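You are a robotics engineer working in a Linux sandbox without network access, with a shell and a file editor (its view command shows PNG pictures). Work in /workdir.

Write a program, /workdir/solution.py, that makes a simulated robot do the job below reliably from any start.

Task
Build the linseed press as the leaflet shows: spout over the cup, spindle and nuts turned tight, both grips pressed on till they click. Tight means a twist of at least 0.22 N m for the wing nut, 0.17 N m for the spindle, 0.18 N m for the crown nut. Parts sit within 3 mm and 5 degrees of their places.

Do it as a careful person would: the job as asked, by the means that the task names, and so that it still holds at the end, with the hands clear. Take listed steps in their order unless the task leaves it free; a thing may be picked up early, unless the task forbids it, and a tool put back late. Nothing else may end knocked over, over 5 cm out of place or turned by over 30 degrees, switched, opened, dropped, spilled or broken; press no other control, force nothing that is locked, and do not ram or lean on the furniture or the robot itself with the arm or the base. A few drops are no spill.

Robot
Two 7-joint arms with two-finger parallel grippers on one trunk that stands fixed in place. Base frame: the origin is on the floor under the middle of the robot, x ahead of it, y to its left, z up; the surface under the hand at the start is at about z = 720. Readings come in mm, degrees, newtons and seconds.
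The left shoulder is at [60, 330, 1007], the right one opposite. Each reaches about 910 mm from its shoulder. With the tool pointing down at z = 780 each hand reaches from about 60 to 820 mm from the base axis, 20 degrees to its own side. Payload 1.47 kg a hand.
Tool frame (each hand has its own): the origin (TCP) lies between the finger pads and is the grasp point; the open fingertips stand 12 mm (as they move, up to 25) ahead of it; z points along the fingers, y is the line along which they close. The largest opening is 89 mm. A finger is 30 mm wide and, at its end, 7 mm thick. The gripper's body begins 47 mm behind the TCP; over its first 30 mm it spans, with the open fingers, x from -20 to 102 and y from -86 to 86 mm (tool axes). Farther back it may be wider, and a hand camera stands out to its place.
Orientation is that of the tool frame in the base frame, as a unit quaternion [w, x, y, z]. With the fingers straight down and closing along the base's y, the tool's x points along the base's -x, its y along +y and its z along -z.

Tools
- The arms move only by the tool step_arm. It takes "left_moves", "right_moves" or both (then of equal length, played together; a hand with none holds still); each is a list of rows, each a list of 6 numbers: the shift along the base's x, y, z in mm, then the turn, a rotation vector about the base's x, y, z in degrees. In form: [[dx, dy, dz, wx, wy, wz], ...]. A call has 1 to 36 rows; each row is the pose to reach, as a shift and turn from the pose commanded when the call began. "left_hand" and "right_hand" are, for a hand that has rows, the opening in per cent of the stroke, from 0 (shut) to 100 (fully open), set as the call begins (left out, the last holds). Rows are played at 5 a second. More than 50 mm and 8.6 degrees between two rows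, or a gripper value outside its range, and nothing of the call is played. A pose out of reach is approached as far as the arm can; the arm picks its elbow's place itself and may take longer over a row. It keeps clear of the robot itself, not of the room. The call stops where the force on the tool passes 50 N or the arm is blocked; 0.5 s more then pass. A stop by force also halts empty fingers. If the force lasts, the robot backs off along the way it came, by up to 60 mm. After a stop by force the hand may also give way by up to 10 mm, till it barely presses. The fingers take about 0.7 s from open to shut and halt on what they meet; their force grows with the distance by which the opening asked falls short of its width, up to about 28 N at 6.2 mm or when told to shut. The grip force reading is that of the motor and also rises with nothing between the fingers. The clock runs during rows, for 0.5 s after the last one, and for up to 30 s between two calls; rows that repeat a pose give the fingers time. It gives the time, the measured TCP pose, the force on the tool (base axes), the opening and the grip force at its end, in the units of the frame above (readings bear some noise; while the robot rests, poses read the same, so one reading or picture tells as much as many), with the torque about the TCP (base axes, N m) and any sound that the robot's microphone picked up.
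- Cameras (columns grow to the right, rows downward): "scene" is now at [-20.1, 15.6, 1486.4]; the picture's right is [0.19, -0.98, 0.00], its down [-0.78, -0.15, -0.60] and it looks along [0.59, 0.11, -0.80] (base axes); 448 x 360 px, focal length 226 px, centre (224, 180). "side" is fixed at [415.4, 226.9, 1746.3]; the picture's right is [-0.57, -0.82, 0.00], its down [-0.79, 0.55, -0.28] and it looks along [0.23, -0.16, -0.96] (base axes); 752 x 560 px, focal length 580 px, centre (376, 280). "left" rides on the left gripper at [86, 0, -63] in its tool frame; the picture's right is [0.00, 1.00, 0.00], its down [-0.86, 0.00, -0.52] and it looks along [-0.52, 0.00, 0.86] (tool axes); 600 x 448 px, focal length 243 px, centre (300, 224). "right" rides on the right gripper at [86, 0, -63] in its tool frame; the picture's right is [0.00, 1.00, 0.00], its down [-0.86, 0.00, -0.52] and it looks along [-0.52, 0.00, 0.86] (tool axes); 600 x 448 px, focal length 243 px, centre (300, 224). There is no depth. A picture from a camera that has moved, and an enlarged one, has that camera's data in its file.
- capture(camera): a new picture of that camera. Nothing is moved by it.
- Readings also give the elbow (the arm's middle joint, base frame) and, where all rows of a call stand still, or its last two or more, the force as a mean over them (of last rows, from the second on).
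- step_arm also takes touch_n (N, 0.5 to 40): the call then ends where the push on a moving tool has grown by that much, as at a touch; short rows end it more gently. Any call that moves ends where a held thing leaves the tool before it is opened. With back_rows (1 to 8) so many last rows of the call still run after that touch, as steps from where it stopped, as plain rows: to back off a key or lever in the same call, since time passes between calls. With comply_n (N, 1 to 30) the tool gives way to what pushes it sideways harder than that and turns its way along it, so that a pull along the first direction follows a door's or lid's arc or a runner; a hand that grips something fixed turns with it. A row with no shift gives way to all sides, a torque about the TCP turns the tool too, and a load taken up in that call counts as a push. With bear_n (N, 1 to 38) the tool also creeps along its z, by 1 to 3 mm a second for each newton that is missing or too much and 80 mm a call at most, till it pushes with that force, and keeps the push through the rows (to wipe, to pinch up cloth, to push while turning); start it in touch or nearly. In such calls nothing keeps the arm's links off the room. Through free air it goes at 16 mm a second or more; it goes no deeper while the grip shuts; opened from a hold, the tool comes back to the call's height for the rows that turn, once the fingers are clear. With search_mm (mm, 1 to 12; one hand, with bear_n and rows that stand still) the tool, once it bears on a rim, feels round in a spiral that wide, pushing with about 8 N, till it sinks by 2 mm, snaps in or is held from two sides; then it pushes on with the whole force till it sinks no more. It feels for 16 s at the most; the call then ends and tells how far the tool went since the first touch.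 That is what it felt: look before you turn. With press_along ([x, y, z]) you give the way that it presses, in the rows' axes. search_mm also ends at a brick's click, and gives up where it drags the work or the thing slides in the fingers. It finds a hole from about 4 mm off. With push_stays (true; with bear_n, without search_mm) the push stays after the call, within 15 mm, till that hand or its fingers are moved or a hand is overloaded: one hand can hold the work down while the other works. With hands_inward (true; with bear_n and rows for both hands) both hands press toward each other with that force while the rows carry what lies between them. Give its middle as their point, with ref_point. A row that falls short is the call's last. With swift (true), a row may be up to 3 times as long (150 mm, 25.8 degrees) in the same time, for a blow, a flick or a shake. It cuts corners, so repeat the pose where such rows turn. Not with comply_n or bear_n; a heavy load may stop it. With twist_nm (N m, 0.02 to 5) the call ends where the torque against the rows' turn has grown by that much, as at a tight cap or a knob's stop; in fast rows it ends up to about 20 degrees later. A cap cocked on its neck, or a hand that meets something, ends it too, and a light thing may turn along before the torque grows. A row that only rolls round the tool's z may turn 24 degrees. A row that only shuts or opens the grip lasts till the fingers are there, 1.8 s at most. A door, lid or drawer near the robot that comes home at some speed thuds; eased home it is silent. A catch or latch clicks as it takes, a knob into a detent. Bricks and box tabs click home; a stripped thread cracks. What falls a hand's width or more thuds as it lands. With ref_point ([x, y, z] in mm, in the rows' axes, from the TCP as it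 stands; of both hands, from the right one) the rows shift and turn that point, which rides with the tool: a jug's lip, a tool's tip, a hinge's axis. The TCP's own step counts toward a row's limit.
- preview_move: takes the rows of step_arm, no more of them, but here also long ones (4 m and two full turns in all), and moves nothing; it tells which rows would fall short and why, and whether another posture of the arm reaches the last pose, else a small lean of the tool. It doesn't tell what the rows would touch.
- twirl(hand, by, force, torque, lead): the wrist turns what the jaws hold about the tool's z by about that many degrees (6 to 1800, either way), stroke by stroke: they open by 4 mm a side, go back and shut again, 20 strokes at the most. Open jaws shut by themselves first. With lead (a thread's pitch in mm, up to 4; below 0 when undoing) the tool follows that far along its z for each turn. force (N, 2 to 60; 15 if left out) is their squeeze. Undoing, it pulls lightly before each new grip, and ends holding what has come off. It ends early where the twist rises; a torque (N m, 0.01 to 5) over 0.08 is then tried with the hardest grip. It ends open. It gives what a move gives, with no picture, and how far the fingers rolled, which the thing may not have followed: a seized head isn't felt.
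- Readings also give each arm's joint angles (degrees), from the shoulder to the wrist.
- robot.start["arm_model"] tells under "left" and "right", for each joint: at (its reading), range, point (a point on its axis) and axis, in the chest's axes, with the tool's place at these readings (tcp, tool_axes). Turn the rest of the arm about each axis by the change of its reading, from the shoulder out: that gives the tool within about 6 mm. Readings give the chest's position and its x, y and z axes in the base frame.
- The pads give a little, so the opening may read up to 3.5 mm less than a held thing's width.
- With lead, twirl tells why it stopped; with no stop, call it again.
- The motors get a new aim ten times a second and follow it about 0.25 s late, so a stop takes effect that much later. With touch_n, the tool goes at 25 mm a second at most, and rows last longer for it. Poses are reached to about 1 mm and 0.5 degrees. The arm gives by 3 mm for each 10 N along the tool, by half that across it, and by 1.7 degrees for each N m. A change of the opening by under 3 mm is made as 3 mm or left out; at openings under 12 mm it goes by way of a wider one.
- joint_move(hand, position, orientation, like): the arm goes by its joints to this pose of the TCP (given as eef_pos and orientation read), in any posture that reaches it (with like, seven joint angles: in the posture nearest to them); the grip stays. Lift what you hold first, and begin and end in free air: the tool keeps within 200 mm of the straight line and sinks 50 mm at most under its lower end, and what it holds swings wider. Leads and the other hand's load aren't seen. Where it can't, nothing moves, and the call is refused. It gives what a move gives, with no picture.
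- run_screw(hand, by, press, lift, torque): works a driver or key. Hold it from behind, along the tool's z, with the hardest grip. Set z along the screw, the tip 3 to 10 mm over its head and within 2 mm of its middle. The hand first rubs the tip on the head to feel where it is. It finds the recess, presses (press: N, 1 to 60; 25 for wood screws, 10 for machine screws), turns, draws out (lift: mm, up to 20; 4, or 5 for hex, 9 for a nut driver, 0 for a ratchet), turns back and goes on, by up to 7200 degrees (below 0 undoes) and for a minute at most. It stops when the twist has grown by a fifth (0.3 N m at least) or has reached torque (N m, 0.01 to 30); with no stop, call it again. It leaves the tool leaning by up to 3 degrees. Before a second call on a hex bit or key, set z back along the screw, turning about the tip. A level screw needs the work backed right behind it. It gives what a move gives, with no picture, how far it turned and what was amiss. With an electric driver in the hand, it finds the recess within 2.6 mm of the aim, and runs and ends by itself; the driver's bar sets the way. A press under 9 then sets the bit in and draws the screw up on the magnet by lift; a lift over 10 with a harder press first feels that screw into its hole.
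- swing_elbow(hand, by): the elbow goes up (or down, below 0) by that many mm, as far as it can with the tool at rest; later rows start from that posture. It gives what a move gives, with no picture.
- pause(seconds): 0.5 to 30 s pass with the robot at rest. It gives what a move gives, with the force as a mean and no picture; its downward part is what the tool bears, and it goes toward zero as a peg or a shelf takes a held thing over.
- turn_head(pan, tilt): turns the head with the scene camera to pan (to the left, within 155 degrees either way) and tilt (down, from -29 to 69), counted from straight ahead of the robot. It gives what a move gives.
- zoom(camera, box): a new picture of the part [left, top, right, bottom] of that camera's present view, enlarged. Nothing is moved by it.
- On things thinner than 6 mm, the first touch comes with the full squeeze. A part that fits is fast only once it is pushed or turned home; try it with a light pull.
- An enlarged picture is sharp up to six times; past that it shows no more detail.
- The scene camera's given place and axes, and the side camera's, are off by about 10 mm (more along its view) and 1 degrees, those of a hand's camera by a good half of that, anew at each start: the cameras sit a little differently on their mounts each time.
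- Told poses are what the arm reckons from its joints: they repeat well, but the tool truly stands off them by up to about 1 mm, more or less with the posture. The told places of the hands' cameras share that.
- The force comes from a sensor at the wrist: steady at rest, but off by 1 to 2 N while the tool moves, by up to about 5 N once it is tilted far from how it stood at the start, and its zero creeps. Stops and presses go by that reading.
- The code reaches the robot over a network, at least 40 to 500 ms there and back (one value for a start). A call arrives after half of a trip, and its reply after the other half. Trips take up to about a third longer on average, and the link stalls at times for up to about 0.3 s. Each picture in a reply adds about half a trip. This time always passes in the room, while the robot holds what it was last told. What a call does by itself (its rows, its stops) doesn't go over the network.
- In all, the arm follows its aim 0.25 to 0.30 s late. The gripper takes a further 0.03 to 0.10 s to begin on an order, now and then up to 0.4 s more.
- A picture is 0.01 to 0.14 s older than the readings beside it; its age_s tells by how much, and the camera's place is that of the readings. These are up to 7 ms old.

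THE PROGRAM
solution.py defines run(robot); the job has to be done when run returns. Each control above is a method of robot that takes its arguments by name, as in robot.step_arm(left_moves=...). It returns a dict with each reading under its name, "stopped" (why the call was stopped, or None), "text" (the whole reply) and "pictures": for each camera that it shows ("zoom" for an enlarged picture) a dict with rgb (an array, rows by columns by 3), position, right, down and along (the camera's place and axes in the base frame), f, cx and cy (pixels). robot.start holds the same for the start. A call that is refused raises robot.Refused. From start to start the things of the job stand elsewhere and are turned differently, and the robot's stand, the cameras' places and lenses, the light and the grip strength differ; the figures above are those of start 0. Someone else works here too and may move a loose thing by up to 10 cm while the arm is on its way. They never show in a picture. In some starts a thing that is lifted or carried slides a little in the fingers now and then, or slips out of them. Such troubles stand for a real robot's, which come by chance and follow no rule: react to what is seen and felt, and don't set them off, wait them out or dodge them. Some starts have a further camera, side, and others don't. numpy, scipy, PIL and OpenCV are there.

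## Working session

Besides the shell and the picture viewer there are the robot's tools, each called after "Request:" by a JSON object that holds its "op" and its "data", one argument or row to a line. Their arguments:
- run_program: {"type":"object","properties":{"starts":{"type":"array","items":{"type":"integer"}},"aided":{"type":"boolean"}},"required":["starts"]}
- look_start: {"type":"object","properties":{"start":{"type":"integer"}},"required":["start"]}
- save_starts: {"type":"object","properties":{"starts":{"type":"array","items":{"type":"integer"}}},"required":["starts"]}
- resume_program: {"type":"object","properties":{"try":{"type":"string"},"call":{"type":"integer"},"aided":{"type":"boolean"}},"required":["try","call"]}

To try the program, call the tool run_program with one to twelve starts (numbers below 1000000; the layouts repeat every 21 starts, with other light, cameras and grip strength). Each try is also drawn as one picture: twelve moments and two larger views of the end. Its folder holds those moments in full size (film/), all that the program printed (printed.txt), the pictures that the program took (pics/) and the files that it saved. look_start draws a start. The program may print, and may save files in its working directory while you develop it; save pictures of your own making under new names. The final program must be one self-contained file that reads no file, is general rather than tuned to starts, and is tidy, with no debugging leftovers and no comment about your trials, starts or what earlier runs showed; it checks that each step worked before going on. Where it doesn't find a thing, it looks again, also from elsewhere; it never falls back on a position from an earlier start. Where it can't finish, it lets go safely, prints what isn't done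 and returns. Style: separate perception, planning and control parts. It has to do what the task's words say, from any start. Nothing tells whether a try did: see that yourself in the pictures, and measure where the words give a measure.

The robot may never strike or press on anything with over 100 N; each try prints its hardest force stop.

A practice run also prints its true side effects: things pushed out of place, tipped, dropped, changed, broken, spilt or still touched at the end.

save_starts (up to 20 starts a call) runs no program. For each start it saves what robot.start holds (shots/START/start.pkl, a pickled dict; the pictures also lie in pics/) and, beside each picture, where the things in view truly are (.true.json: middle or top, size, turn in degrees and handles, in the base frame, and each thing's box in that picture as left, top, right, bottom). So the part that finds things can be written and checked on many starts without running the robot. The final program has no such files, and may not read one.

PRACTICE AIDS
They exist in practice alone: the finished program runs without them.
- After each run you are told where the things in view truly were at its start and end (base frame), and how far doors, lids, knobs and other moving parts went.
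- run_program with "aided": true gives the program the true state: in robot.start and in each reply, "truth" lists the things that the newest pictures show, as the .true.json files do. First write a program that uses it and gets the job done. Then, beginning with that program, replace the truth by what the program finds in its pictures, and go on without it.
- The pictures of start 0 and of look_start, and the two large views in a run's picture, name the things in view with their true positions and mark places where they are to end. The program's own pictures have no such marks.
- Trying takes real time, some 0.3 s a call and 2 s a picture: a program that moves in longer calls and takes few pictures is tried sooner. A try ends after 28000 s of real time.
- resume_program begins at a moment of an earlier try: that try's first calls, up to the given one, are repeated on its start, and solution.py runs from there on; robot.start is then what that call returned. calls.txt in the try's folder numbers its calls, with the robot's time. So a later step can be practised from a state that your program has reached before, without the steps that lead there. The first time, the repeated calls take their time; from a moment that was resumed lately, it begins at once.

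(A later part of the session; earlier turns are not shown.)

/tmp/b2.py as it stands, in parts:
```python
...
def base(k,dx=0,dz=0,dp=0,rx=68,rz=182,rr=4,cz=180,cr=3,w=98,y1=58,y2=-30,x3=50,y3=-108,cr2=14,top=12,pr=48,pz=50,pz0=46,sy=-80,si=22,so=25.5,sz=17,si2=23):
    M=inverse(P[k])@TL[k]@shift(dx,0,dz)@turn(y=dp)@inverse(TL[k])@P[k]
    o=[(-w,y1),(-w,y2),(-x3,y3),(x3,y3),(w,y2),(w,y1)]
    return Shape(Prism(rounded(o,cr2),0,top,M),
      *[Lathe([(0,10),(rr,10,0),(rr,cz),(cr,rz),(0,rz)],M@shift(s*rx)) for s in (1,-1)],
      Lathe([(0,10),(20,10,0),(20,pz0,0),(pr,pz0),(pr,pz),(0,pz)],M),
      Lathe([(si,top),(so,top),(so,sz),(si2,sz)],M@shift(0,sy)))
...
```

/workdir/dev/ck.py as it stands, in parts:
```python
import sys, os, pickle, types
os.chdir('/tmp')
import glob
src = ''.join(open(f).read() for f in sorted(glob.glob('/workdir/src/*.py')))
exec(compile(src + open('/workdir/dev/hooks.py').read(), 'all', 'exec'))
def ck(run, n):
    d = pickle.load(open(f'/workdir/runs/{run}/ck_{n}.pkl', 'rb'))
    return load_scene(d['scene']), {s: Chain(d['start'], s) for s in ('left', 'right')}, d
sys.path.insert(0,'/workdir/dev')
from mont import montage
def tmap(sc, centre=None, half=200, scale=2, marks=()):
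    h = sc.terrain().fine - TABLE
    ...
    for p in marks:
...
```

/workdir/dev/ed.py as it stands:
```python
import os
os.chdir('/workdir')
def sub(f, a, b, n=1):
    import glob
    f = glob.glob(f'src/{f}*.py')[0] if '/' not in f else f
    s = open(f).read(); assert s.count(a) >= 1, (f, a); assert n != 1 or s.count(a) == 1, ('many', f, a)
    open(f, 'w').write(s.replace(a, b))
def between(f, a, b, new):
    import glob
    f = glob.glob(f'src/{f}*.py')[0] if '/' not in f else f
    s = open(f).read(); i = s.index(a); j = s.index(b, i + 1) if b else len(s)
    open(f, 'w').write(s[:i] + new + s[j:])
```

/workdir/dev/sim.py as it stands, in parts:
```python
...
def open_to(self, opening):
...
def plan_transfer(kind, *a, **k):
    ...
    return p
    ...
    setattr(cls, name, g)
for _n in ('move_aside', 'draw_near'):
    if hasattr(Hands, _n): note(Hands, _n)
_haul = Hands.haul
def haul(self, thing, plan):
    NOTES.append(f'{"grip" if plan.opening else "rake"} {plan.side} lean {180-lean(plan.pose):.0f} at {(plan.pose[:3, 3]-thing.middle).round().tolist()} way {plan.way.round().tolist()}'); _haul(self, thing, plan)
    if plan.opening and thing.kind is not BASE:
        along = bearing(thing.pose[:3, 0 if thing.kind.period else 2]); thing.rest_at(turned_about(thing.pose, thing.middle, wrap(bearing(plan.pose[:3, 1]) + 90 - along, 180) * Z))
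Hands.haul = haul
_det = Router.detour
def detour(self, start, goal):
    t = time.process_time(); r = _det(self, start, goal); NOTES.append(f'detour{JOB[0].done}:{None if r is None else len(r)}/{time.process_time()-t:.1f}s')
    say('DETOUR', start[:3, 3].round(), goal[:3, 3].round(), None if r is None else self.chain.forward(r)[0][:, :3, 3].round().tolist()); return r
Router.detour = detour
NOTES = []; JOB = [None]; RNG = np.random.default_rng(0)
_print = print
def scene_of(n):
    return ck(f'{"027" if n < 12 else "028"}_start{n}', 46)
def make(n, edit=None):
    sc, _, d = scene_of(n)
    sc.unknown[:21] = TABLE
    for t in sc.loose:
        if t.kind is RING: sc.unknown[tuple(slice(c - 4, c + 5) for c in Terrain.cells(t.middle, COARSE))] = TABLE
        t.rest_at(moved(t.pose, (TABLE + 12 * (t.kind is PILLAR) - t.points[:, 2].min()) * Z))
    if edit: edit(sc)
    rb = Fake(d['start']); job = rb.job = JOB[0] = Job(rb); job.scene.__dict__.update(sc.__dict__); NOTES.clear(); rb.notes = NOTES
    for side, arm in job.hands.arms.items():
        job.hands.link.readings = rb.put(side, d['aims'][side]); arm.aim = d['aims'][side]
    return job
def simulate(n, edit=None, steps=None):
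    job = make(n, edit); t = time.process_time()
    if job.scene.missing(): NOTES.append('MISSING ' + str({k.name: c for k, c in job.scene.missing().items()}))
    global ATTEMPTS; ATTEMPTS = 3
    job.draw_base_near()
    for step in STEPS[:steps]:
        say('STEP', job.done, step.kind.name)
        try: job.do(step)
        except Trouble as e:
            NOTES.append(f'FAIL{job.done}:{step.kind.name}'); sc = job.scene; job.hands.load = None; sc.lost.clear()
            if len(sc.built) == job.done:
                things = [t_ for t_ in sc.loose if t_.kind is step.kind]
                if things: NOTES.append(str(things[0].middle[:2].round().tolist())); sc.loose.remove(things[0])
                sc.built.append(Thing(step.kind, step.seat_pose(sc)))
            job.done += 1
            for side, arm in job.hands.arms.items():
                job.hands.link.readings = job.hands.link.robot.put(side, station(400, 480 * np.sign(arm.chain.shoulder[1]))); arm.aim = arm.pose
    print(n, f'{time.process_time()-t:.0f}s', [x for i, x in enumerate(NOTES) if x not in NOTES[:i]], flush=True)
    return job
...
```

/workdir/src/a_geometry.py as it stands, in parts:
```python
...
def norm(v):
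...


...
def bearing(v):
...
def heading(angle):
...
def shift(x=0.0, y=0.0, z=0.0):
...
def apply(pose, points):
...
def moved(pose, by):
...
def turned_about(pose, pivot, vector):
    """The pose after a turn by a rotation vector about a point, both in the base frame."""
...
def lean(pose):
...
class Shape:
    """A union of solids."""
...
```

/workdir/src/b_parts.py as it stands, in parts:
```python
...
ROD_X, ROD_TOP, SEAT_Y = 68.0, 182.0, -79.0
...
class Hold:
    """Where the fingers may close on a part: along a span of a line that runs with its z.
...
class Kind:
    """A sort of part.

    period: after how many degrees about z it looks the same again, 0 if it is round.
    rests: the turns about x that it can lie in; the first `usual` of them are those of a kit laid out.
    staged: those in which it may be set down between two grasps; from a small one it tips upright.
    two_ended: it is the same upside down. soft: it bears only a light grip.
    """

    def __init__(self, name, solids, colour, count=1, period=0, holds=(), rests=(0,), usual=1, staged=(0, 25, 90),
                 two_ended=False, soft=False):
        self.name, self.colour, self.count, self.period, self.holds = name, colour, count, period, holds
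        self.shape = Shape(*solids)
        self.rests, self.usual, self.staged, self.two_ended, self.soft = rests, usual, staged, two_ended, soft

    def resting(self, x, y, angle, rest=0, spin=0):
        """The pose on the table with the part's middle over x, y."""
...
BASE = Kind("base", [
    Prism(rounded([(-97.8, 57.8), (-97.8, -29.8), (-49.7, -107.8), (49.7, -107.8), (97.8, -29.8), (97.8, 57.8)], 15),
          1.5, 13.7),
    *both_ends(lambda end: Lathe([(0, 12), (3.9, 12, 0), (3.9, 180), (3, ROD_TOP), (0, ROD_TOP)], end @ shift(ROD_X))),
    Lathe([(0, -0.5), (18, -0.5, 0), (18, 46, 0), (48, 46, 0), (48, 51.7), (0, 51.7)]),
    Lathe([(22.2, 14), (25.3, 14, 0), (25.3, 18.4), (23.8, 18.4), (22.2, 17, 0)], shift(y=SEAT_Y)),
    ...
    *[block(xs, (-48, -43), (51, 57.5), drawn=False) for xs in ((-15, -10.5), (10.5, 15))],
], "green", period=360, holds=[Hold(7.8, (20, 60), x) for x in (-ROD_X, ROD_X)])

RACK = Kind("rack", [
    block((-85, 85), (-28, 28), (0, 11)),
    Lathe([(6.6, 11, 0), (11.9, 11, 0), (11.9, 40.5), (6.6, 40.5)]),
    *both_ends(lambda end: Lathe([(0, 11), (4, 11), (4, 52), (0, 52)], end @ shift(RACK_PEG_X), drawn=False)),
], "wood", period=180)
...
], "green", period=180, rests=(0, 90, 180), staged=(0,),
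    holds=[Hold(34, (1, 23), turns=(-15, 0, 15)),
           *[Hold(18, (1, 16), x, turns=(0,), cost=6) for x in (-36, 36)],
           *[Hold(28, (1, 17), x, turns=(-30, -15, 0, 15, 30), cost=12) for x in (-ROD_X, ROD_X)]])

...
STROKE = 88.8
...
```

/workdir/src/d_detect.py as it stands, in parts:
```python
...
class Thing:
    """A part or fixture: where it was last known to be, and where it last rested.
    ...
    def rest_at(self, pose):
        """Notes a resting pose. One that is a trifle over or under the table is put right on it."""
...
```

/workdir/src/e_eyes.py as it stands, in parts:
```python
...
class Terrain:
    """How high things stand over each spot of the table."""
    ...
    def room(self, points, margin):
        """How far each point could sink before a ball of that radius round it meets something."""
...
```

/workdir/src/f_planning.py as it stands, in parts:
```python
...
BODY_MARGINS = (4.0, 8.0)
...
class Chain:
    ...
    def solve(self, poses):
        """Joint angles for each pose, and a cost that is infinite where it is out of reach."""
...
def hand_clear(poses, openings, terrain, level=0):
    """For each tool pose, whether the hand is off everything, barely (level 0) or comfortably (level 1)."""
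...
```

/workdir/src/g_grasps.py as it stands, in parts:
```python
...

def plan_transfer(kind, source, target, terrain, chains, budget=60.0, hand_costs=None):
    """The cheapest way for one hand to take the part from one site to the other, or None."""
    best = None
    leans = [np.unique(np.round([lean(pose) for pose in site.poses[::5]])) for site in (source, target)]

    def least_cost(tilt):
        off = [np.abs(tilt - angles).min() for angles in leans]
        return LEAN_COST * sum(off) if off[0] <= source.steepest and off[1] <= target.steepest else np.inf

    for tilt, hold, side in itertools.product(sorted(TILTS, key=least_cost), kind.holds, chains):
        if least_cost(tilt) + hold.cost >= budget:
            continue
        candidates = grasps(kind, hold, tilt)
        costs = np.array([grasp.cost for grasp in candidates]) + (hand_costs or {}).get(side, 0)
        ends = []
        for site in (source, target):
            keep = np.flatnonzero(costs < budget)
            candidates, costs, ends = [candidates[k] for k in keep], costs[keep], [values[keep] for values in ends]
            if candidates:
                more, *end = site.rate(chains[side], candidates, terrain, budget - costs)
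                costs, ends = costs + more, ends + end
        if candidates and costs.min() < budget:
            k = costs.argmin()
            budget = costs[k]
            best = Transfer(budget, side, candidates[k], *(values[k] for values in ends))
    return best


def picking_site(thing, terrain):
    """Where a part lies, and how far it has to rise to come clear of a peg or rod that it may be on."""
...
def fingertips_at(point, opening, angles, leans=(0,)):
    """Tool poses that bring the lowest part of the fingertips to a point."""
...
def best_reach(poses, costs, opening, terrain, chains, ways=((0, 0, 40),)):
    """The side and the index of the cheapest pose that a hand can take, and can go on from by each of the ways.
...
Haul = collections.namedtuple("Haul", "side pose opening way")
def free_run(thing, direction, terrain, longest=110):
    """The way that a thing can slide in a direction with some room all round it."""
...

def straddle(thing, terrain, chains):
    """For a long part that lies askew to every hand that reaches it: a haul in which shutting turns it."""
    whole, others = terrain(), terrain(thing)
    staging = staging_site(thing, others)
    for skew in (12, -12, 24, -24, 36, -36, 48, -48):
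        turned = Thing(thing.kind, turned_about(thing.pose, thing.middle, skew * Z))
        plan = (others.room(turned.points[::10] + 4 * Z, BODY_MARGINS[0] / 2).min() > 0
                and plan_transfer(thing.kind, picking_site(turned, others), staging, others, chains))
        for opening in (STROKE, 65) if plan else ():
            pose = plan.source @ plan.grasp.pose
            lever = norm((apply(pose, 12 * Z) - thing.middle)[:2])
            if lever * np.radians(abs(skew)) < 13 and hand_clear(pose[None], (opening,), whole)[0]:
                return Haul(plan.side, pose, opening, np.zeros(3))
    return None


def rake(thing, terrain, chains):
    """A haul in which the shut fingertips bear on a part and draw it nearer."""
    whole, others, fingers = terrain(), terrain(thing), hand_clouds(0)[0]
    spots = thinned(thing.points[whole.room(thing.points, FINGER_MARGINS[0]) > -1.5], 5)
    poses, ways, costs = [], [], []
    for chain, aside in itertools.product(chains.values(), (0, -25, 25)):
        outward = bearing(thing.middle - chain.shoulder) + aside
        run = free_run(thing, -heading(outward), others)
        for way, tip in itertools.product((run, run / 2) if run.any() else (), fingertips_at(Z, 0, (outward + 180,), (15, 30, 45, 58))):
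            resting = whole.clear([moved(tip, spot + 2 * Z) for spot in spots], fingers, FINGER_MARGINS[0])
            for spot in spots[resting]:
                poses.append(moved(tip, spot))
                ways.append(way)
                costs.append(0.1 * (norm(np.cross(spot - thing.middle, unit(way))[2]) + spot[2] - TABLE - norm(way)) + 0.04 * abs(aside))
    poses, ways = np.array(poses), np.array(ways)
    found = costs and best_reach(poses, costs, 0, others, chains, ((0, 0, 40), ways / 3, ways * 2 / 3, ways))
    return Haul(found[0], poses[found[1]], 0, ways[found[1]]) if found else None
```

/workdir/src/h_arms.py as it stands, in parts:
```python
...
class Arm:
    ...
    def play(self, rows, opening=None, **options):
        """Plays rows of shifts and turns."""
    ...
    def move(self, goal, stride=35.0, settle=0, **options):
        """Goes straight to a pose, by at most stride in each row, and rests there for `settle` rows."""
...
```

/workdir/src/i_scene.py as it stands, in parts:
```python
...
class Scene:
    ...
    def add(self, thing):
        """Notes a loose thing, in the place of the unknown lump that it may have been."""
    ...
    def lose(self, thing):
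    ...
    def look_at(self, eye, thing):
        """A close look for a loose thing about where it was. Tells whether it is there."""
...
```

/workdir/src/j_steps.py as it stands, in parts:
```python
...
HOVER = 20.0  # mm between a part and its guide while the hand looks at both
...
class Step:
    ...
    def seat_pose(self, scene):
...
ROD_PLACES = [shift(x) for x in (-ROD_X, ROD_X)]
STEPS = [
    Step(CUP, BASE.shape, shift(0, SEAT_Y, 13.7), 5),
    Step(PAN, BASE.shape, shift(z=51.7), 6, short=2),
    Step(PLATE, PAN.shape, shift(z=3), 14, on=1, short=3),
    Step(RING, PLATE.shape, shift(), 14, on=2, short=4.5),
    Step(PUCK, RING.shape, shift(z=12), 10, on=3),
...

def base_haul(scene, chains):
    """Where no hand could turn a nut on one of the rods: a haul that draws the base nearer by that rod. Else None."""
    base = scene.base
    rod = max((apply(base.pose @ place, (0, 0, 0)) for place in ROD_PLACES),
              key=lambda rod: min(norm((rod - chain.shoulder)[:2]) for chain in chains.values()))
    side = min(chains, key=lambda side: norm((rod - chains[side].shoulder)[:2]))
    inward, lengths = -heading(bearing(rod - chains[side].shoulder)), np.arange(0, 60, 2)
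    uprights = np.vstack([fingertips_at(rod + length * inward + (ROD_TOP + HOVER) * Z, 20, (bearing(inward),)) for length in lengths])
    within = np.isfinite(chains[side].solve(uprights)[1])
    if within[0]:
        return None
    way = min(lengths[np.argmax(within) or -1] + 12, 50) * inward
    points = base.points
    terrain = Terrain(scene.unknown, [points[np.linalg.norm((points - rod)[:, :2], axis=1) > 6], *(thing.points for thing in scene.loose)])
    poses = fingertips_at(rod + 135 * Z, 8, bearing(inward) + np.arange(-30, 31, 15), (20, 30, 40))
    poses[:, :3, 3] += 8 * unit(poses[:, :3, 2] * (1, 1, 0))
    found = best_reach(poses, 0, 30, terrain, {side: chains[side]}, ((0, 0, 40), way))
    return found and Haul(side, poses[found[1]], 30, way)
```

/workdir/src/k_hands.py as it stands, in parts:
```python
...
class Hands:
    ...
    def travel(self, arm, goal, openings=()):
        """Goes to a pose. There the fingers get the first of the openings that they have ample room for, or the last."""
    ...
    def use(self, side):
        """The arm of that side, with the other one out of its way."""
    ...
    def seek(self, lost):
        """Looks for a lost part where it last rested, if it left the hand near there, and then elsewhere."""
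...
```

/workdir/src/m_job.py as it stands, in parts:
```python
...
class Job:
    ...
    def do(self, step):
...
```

View /tmp/m.png

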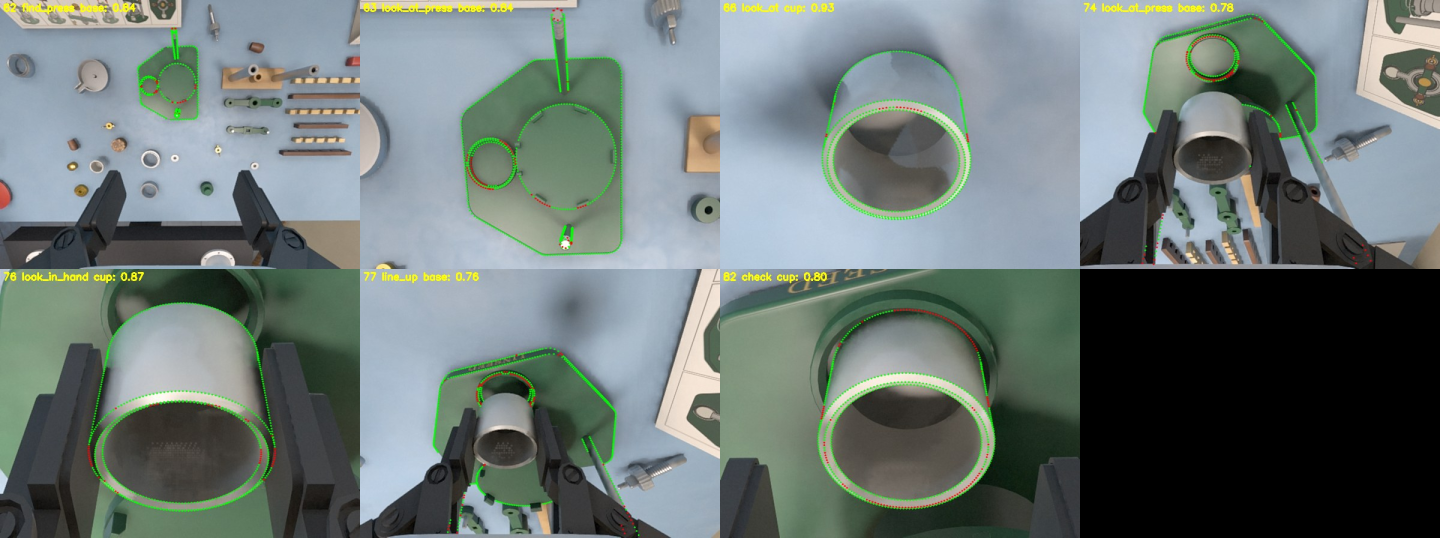

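```bash
cd /workdir && python3 - <<'EOF'
exec(open('dev/ed.py').read())
# handles: holds for dragging only
sub('b_', '''    rests: the turns about x''', '''    handles: holds by which it can be drawn over the table, but not lifted.
    rests: the turns about x''')
sub('b_', '''holds=(), rests=(0,), usual=1, staged=(0, 25, 90),
                 two_ended=False, soft=False):
        self.name, self.colour, self.count, self.period, self.holds = name, colour, count, period, holds
        self.shape = Shape(*solids)''', '''holds=(), handles=(), rests=(0,), usual=1,
                 staged=(0, 25, 90), two_ended=False, soft=False):
        self.name, self.colour, self.count, self.period = name, colour, count, period
        self.shape, self.holds, self.handles = Shape(*solids), holds, handles''')
sub('b_', '''], "green", period=360, holds=[Hold(7.8, (20, 60), x) for x in (-ROD_X, ROD_X)])''', '''], "green", period=360)''')
sub('b_', '''    holds=[Hold(34, (1, 23), turns=(-15, 0, 15)),
           *[Hold(18, (1, 16), x, turns=(0,), cost=6) for x in (-36, 36)],
           *[Hold(28, (1, 17), x, turns=(-30, -15, 0, 15, 30), cost=12) for x in (-ROD_X, ROD_X)]])''',
'''    holds=[Hold(34, (1, 23), turns=(-15, 0, 15)), *[Hold(18, (1, 16), x, turns=(0,), cost=6) for x in (-36, 36)]],
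    handles=[Hold(28, (1, 17), x, turns=range(-45, 46, 15)) for x in (-ROD_X, ROD_X)])''')
sub('g_', 'def plan_transfer(kind, source, target, terrain, chains, budget=60.0, hand_costs=None):', 'def plan_transfer(kind, source, target, terrain, chains, budget=60.0, handles=()):')
sub('g_', 'kind.holds, chains):', '[*kind.holds, *handles], chains):')
sub('g_', ' + (hand_costs or {}).get(side, 0)', '')
between('g_', 'def straddle(', 'def rake(', '''def drag(thing, terrain, chains):
    """A haul in which the fingers shut on a part and draw it nearer. Shutting turns a long part that lies askew to them."""
    kind, whole, others = thing.kind, terrain(), terrain(thing)
    lies_long = kind.period == 180 or 60 < lean(thing.pose) < 120
    for skew in (0, 12, -12, 24, -24, 36, -36, 48, -48) if lies_long else (0,):
        turned = Thing(kind, turned_about(thing.pose, thing.middle, skew * Z))
        site = picking_site(turned, others)
        plan = (others.room(turned.points[::10] + 4 * Z, BODY_MARGINS[0] / 2).min() > 0
                and plan_transfer(kind, site, site, others, chains, handles=kind.handles))
        if not plan:
            continue
        pose, chain = plan.source @ plan.grasp.pose, {plan.side: chains[plan.side]}
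        lever = norm((apply(pose, 12 * Z) - thing.middle)[:2])
        opening = plan.pick_opening if not skew else STROKE if hand_clear(pose[None], (STROKE,), whole)[0] else 65
        if lever * np.radians(abs(skew)) > 13 or (skew and not hand_clear(pose[None], (opening,), whole)[0]):
            continue
        outward = bearing(thing.middle - chains[plan.side].shoulder)
        runs = sorted((free_run(turned, -heading(outward + aside), others) for aside in (0, -25, 25)), key=norm)
        for way in (runs[-1], runs[-1] / 2, np.zeros(3)):
            if (skew or way.any()) and best_reach(pose[None], 0, plan.release_opening, others, chain, (way / 2, way, way + 40 * Z)):
                return Haul(plan.side, pose, opening, way)
    return None


''')
between('j_', 'def base_haul(', None, '''def base_haul(scene, chains):
    """Where no hand could turn a nut on the far rod: a haul that draws the base a little nearer by the other one."""
    near, far = sorted((apply(scene.base.pose @ place, (0, 0, 0)) for place in ROD_PLACES),
                       key=lambda rod: min(norm((rod - chain.shoulder)[:2]) for chain in chains.values()))
    side = min(chains, key=lambda side: norm((far - chains[side].shoulder)[:2]))
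    inward, lengths = -heading(bearing(far - chains[side].shoulder)), np.arange(0, 60, 2)
    uprights = np.vstack([fingertips_at(far + length * inward + (ROD_TOP + HOVER) * Z, 20, (bearing(inward),)) for length in lengths])
    within = np.isfinite(chains[side].solve(uprights)[1])
    if within[0]:
        return None
    way = min(lengths[np.argmax(within) or -1] + 14, 49) * inward
    points = scene.base.points
    terrain = Terrain(scene.unknown, [points[np.linalg.norm((points - near)[:, :2], axis=1) > 6], *(thing.points for thing in scene.loose)])
    poses = fingertips_at(near + (ROD_TOP - 60) * Z, 8, bearing(inward) + np.array([90, -90]))
    found = best_reach(poses, 0, 30, terrain, {side: chains[side]}, ((0, 0, 70), way))
    return found and Haul(side, poses[found[1]], 30, way)
''')
between('k_', '    def haul(self', None, '''    def haul(self, thing, plan):
        """Draws a thing over the table as planned. Where it ends has to be seen anew."""
        scene, arm, middle = self.scene, self.use(plan.side), thing.middle
        rise = max(40, thing.points[:, 2].max() - plan.pose[2, 3] + 35)
        self.travel(arm, shift(z=rise) @ plan.pose, (plan.opening,))
        if thing is not scene.base and not scene.look_at(arm.eye, thing):
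            return
        goal = moved(plan.pose, (thing.middle - middle) * (1, 1, 0))
        arm.move(shift(z=8) @ goal, 5, touch_n=5)
        arm.move(shift(z=0 if plan.opening else -7) @ goal, 1.5, settle=1, touch_n=5)
        if arm.pose[2, 3] < goal[2, 3] + 4:
            if plan.opening:
                arm.open_to(0)
                arm.move(moved(arm.aim, plan.way + Z), 5, settle=1)
                arm.open_to(min(arm.width + 14, plan.opening))
            else:
                arm.play(np.outer(np.clip(np.arange(-2, 23) / 22, 0, 1), [*plan.way, 0, 0, 0]), bear_n=8, press_along=[0, 0, -1])
            thing.rest_at(moved(thing.pose, (arm.pose - goal)[:3, 3] * (1, 1, 0)))
        arm.rise(rise, 10)

    def draw_near(self, thing):
        """Drags or rakes a part that no hand can lift as it lies. Tells whether there is a way to."""
        plan = drag(thing, self.scene.terrain, self.chains) or rake(thing, self.scene.terrain, self.chains)
        if plan:
            self.haul(thing, plan)
            self.scene.lose(thing)
            found = self.seek(thing)
            self.scene.lost.remove(thing)
            if found:
                self.scene.add(found)
        return bool(plan)
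''')
sub('dev/sim.py', "    if plan.opening and thing.kind is not BASE:", "    if plan.opening > 60 and thing.kind is not BASE:")
EOF
cat > dev/tumble.py <<'EOF'
"""usage: tumble.py kinds... : each part in each rest, with the press built up to its step"""
exec(open('/workdir/dev/sim.py').read())
ATTEMPTS = 2
def one(k, rest, spin, angle, xy=(560, -210), n=3):
    step = STEPS[k]
    def edit(sc):
        sc.loose = [t for t in sc.loose if t.kind is RACK]
        for s in STEPS[:k]: sc.built.append(Thing(s.kind, s.seat_pose(sc)))
        sc.loose.append(Thing(step.kind, step.kind.resting(*xy, angle, rest, spin), .9, True))
    job = make(n, edit); job.done = k; t = time.process_time()
    try: job.do(step); r = 'ok'
    except Trouble as e: r = 'FAIL'
    return f"{r}{sum(x.startswith('move_aside') for x in NOTES)}" + 'd' * sum(x.startswith('draw_near') for x in NOTES)
if sys.argv[0].endswith('tumble.py'):
  for k in map(int, sys.argv[1].split(',')):
    kind = STEPS[k].kind
    for rest in kind.rests:
        t = time.process_time()
        _print(k, kind.name, rest, [one(k, rest, 0, a, (500, 130)) for a in ((0, 75, 190, 265) if rest % 180 or kind.period else (0,))], f'{time.process_time()-t:.0f}s', flush=True)
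EOF
(timeout 550 python3 dev/tumble.py 0,1,2,3,4,7,8 > /tmp/t1.txt 2>&1 & timeout 550 python3 dev/tumble.py 10,13,15,16,17,18 > /tmp/t2.txt 2>&1; wait); cat /tmp/t1.txt /tmp/t2.txt | cut -c1-200 | tail -60
```

```text
0 cup 0 ['ok0'] 1s
0 cup 90 ['ok0', 'ok0', 'ok0', 'ok0'] 5s
0 cup 180 ['ok1'] 7s
1 pan 0 ['ok0', 'ok0', 'ok0', 'ok0'] 6s
1 pan 180 ['ok1', 'ok2', 'ok1', 'ok1'] 23s
2 plate 0 ['ok0'] 1s
2 plate 180 ['ok1'] 2s
2 plate 90 ['ok0', 'ok0', 'ok0', 'ok0'] 4s
3 ring 0 ['ok0'] 2s
3 ring 180 ['ok1'] 5s
3 ring 90 ['ok0', 'ok0', 'ok0', 'ok0'] 5s
4 puck 0 ['ok0'] 2s
4 puck 90 ['ok0', 'ok0', 'ok0', 'ok0'] 6s
7 piston 0 ['ok0'] 1s
7 piston 90 ['ok0', 'ok0', 'ok0', 'ok0'] 5s
7 piston 180 ['ok1'] 6s
7 piston 122 ['ok1', 'ok1', 'ok1', 'ok1'] 22s
8 pillar 90 ['ok0', 'ok0', 'ok0', 'ok0'] 5s
8 pillar 0 ['ok0'] 1s
10 crosshead 0 ['ok0', 'ok0', 'ok0', 'ok0'] 4s
10 crosshead 90 ['FAIL0dddddddddd', 'FAIL0dddddddddd', 'FAIL0dddddddddd', 'FAIL0dddddddddd'] 235s
10 crosshead 180 ['FAIL0dddddddddd', 'FAIL0dddddddddd', 'FAIL0dddddddddd', 'FAIL0dddddddddd'] 53s
13 wing nut 0 ['ok0', 'ok0', 'ok0', 'ok0'] 3s
13 wing nut 180 ['FAIL10', 'FAIL10', 'FAIL10', 'FAIL10'] 37s
13 wing nut 125 ['FAIL10', 'FAIL10', 'FAIL10', 'FAIL10'] 35s
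15 spindle 80 ['ok0', 'ok0', 'ok0', 'ok0'] 6s
15 spindle 114 ['ok0', 'ok1', 'ok0', 'ok0'] 9s
16 bar 0 ['ok0', 'ok0', 'ok0', 'ok0'] 7s
16 bar 90 ['ok1', 'ok1', 'ok1', 'ok1'] 15s
16 bar 180 ['FAIL0dddddddddd', 'FAIL0dddddddddd', 'FAIL0dddddddddd', 'FAIL0dddddddddd'] 95s
17 crown nut 0 ['ok0'] 1s
17 crown nut 90 ['ok0', 'ok0', 'ok0', 'ok0'] 4s
17 crown nut 180 ['ok1'] 4s
18 grip 90 ['ok0', 'ok0', 'ok0', 'ok0'] 8s
18 grip 83.7 ['ok0', 'ok0', 'ok0', 'ok0'] 9s
18 grip 0 ['ok0'] 2s
18 grip 180 ['ok1'] 4s
```

```bash
cd /workdir && awk '/^class Thing/,/^def colours/' src/d_detect.py | head -60; awk '/^def identify/,0' src/d_detect.py; grep -n "def sure" -A4 src/c_edges.py; grep -n "MARGINS =" src/f_planning.py; grep -h "FIT look_in_hand" runs/029_start*/log.txt | sed -E 's/.*look_in_hand (.*) ([0-9.]+) n=([0-9]+).*/\1 \2 \3/' | awk '{s=$(NF-1); if (s<0.62) print}' | sort | uniq -c | tr '\n' ';'
```

```text
class Thing:
    """A part or fixture: where it was last known to be, and where it last rested.

    A studied one has been seen closely from two sides.
    """

    def __init__(self, kind, pose, score=1.0, studied=False):
        self.kind, self.score, self.studied = kind, score, studied
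        self.rest_at(pose)

    def rest_at(self, pose):
        """Notes a resting pose. One that is a trifle over or under the table is put right on it."""
        afloat = apply(pose, self.kind.shape.surface)[:, 2].min() - TABLE
        self.pose = self.rested = moved(pose, -afloat * Z) if afloat < 4 else pose

    @property
    def middle(self):
        return apply(self.pose, self.kind.shape.middle)

    @property
    def points(self):
        return apply(self.pose, self.kind.shape.surface)

    @property
    def convincing(self):
        return self.score > (0.55 if self.kind.soft else 0.68)

    def overlaps(self, other):
        """Whether the two would share much of their ground."""
        if norm((self.middle - other.middle)[:2]) > self.kind.shape.radius + other.kind.shape.radius:
            return False
        mine, theirs = (np.unique((thing.points[::3, :2] // 4) @ (4096, 1)) for thing in (self, other))
        return len(np.intersect1d(mine, theirs)) > 0.3 * min(len(mine), len(theirs))


def sight(view, labels, kinds, low, high, tumbled=False):
    """What could be parts of these kinds in one view, within the given corners of the table."""
    seen = np.array([view.on_level(corner, TABLE) for corner in itertools.product(*zip((0, 0), view.size))])
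    if np.all((seen - view.eye) @ view.camera[:3, 2] > 0):
        low, high = np.maximum(low, seen.min(0)[:2]), np.minimum(high, seen.max(0)[:2])
    if np.any(np.subtract(high, low) < 30):
        return []
    labels = labels.copy()
    things = []
    for kind in kinds:
        rests = kind.rests if tumbled else kind.rests[:kind.usual]
        certain, tries = [], (2 + kind.count) * (1 + tumbled)
        for match, poses in proposals(view, labels, kind, rests, low, high):
            if not tries or len(certain) == kind.count:
                break
            if any(Thing(kind, poses[0]).overlaps(other) for other in certain):
                continue
            tries -= 1
            piece = view.around(np.vstack([apply(pose, kind.shape.corners) for pose in poses]), 30)
            fit = locate([piece], kind.shape, poses, 15, on_table_slack(kind, poses[0]), keep=2)
            whole = view.shows(apply(fit.pose, kind.shape.surface[::50])).mean()
            middle, level = apply(fit.pose, kind.shape.middle), apply(frame(poses[0][:3, 3], fit.pose), kind.shape.middle)[2]
            pose = moved(fit.pose, view.on_level(view.project(middle), level) - middle)
            things.append(Thing(kind, pose, float((fit.score + 0.5 * match) / 1.5 * min(1, 0.4 + 0.7 * whole))))
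            if things[-1].score > 0.7:
def identify(views, kind, spot, guesses=()):
    """How a part lies on the surface at a spot, from close views of several sides.

    The guesses and the rests that it has on a flat top are tried first, then all ways of leaning.
    """
    levels = {0.0, max(round(spot[2] - TABLE), 0)} if spot[2] < TABLE + 25 else {spot[2] - TABLE}
    slack = (5, 5, 5, 7, 7, 7 * bool(kind.period))

    def best(attitudes, step, keep):
        rough = []
        for (rest, spin), level in itertools.product(attitudes, levels):
            poses = [moved(kind.resting(*spot[:2], angle, rest, spin), level * Z) for angle in kind.headings(rest, step)]
            rough += sweep(views[0], kind.shape, poses, 20 + 0.3 * kind.shape.radius, keep=2)
        rough.sort(key=lambda fit: -fit.score * fit.points ** 0.2)
        return [refine_in_all(views, kind.shape, fit.pose, slack) for fit in rough[:keep]]

    def evidence(fit):
        return fit.evidence * min(colour_share(view, kind, fit.pose) for view in views)

    fits = [refine_in_all(views, kind.shape, pose, np.multiply(slack, 0.4)) for pose in guesses]
    fits += best([(rest, 0) for rest in kind.rests], 6 if kind.shape.radius > 45 else 12, 16)
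    if max(fits, key=evidence, default=Fit(None)).score < 0.7:
        leans = range(12, 91 if kind.two_ended else 180, 13)
        fits += best(itertools.product(leans, range(0, kind.period or 1, 30)), 15, 12)
    fit = max(fits, key=evidence, default=Fit(None))
    return fit if fit.sure and evidence(fit) > 0.6 * fit.evidence else None


def sight_in_hand(view, kind, tool, in_hand):
    """Fits a held part, which can have slid and turned between the pads. The pose is in the base frame."""
    slack = (2, 0.3, 2, 0.4, 3, 2 * bool(kind.period))
    fit = refine([view], kind.shape, tool @ in_hand, slack, tool)
    if fit.score < 0.7:
        guesses = [tool @ shift(z=depth) @ turn(y=angle) @ in_hand for angle in (0, -6, 6, -13, 13, -22, 22) for depth in (0, 6)]
        fits = [refine([view], kind.shape, rough.pose, (5, 0.3, 5, 0.4, 6, slack[5]), tool)
                for rough in sweep(view, kind.shape, guesses, 12, view.camera[:3, :2].T, keep=5)]
        fits = [other for other in fits if other.score > fit.score + 0.08
                and abs((inverse(tool) @ other.pose - in_hand)[1, 3]) < 2]
        fit = max([fit, *fits], key=lambda other: other.score)
    return fit
201:    def sure(self):
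202-        return self.score > 0.5 and self.evidence > 20
203-
204-
205-def refine(views, shape, pose, slack, axes=None, spreads=(4.0, 2.5, 1.5, 1.0)):
8:FINGER_MARGINS = (0.9, 4.0)  # mm: the least that will do, and what is comfortable
9:BODY_MARGINS = (4.0, 8.0)
      1 crosshead 0.25 411;      1 crosshead 0.27 411;      1 crosshead 0.28 411;      1 crosshead 0.32 418;      1 crosshead 0.35 409;      1 crosshead 0.39 371;      1 puck 0.55 481;      1 puck 0.60 427;      1 puck 0.61 455;      1 ring 0.46 956;      1 ring 0.57 1071;      1 spindle 0.42 318;      1 spindle 0.44 316;      1 spindle 0.45 315;      1 spindle 0.49 314;      1 spindle 0.51 324;      1 spindle 0.52 309;      1 spindle 0.54 316;
```

```bash
cd /workdir; ls; wc -l src/*.py; cat mk; cat dev/cfg.json
```

```text
dev
lg
mk
pics
runs
shots
solution.py
src
start0
   292 src/a_geometry.py
   181 src/b_parts.py
   270 src/c_edges.py
   268 src/d_detect.py
   133 src/e_eyes.py
   242 src/f_planning.py
   262 src/g_grasps.py
   127 src/h_arms.py
   132 src/i_scene.py
   111 src/j_steps.py
   351 src/k_hands.py
   207 src/l_fitter.py
   170 src/m_job.py
  2746 total
#!/bin/bash
# usage: mk '{"until":3}'  -> dev build;  mk final -> final build
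cd /workdir
if [ "$1" = final ]; then cat src/*.py > solution.py; else echo "${1:-{\}}" > dev/cfg.json; cat src/*.py dev/hooks.py dev/run.py > solution.py; fi
python3 -m py_compile solution.py && rm -rf __pycache__
{"resume":"029_start6/ck_304.pkl","script":"x.py"}
```

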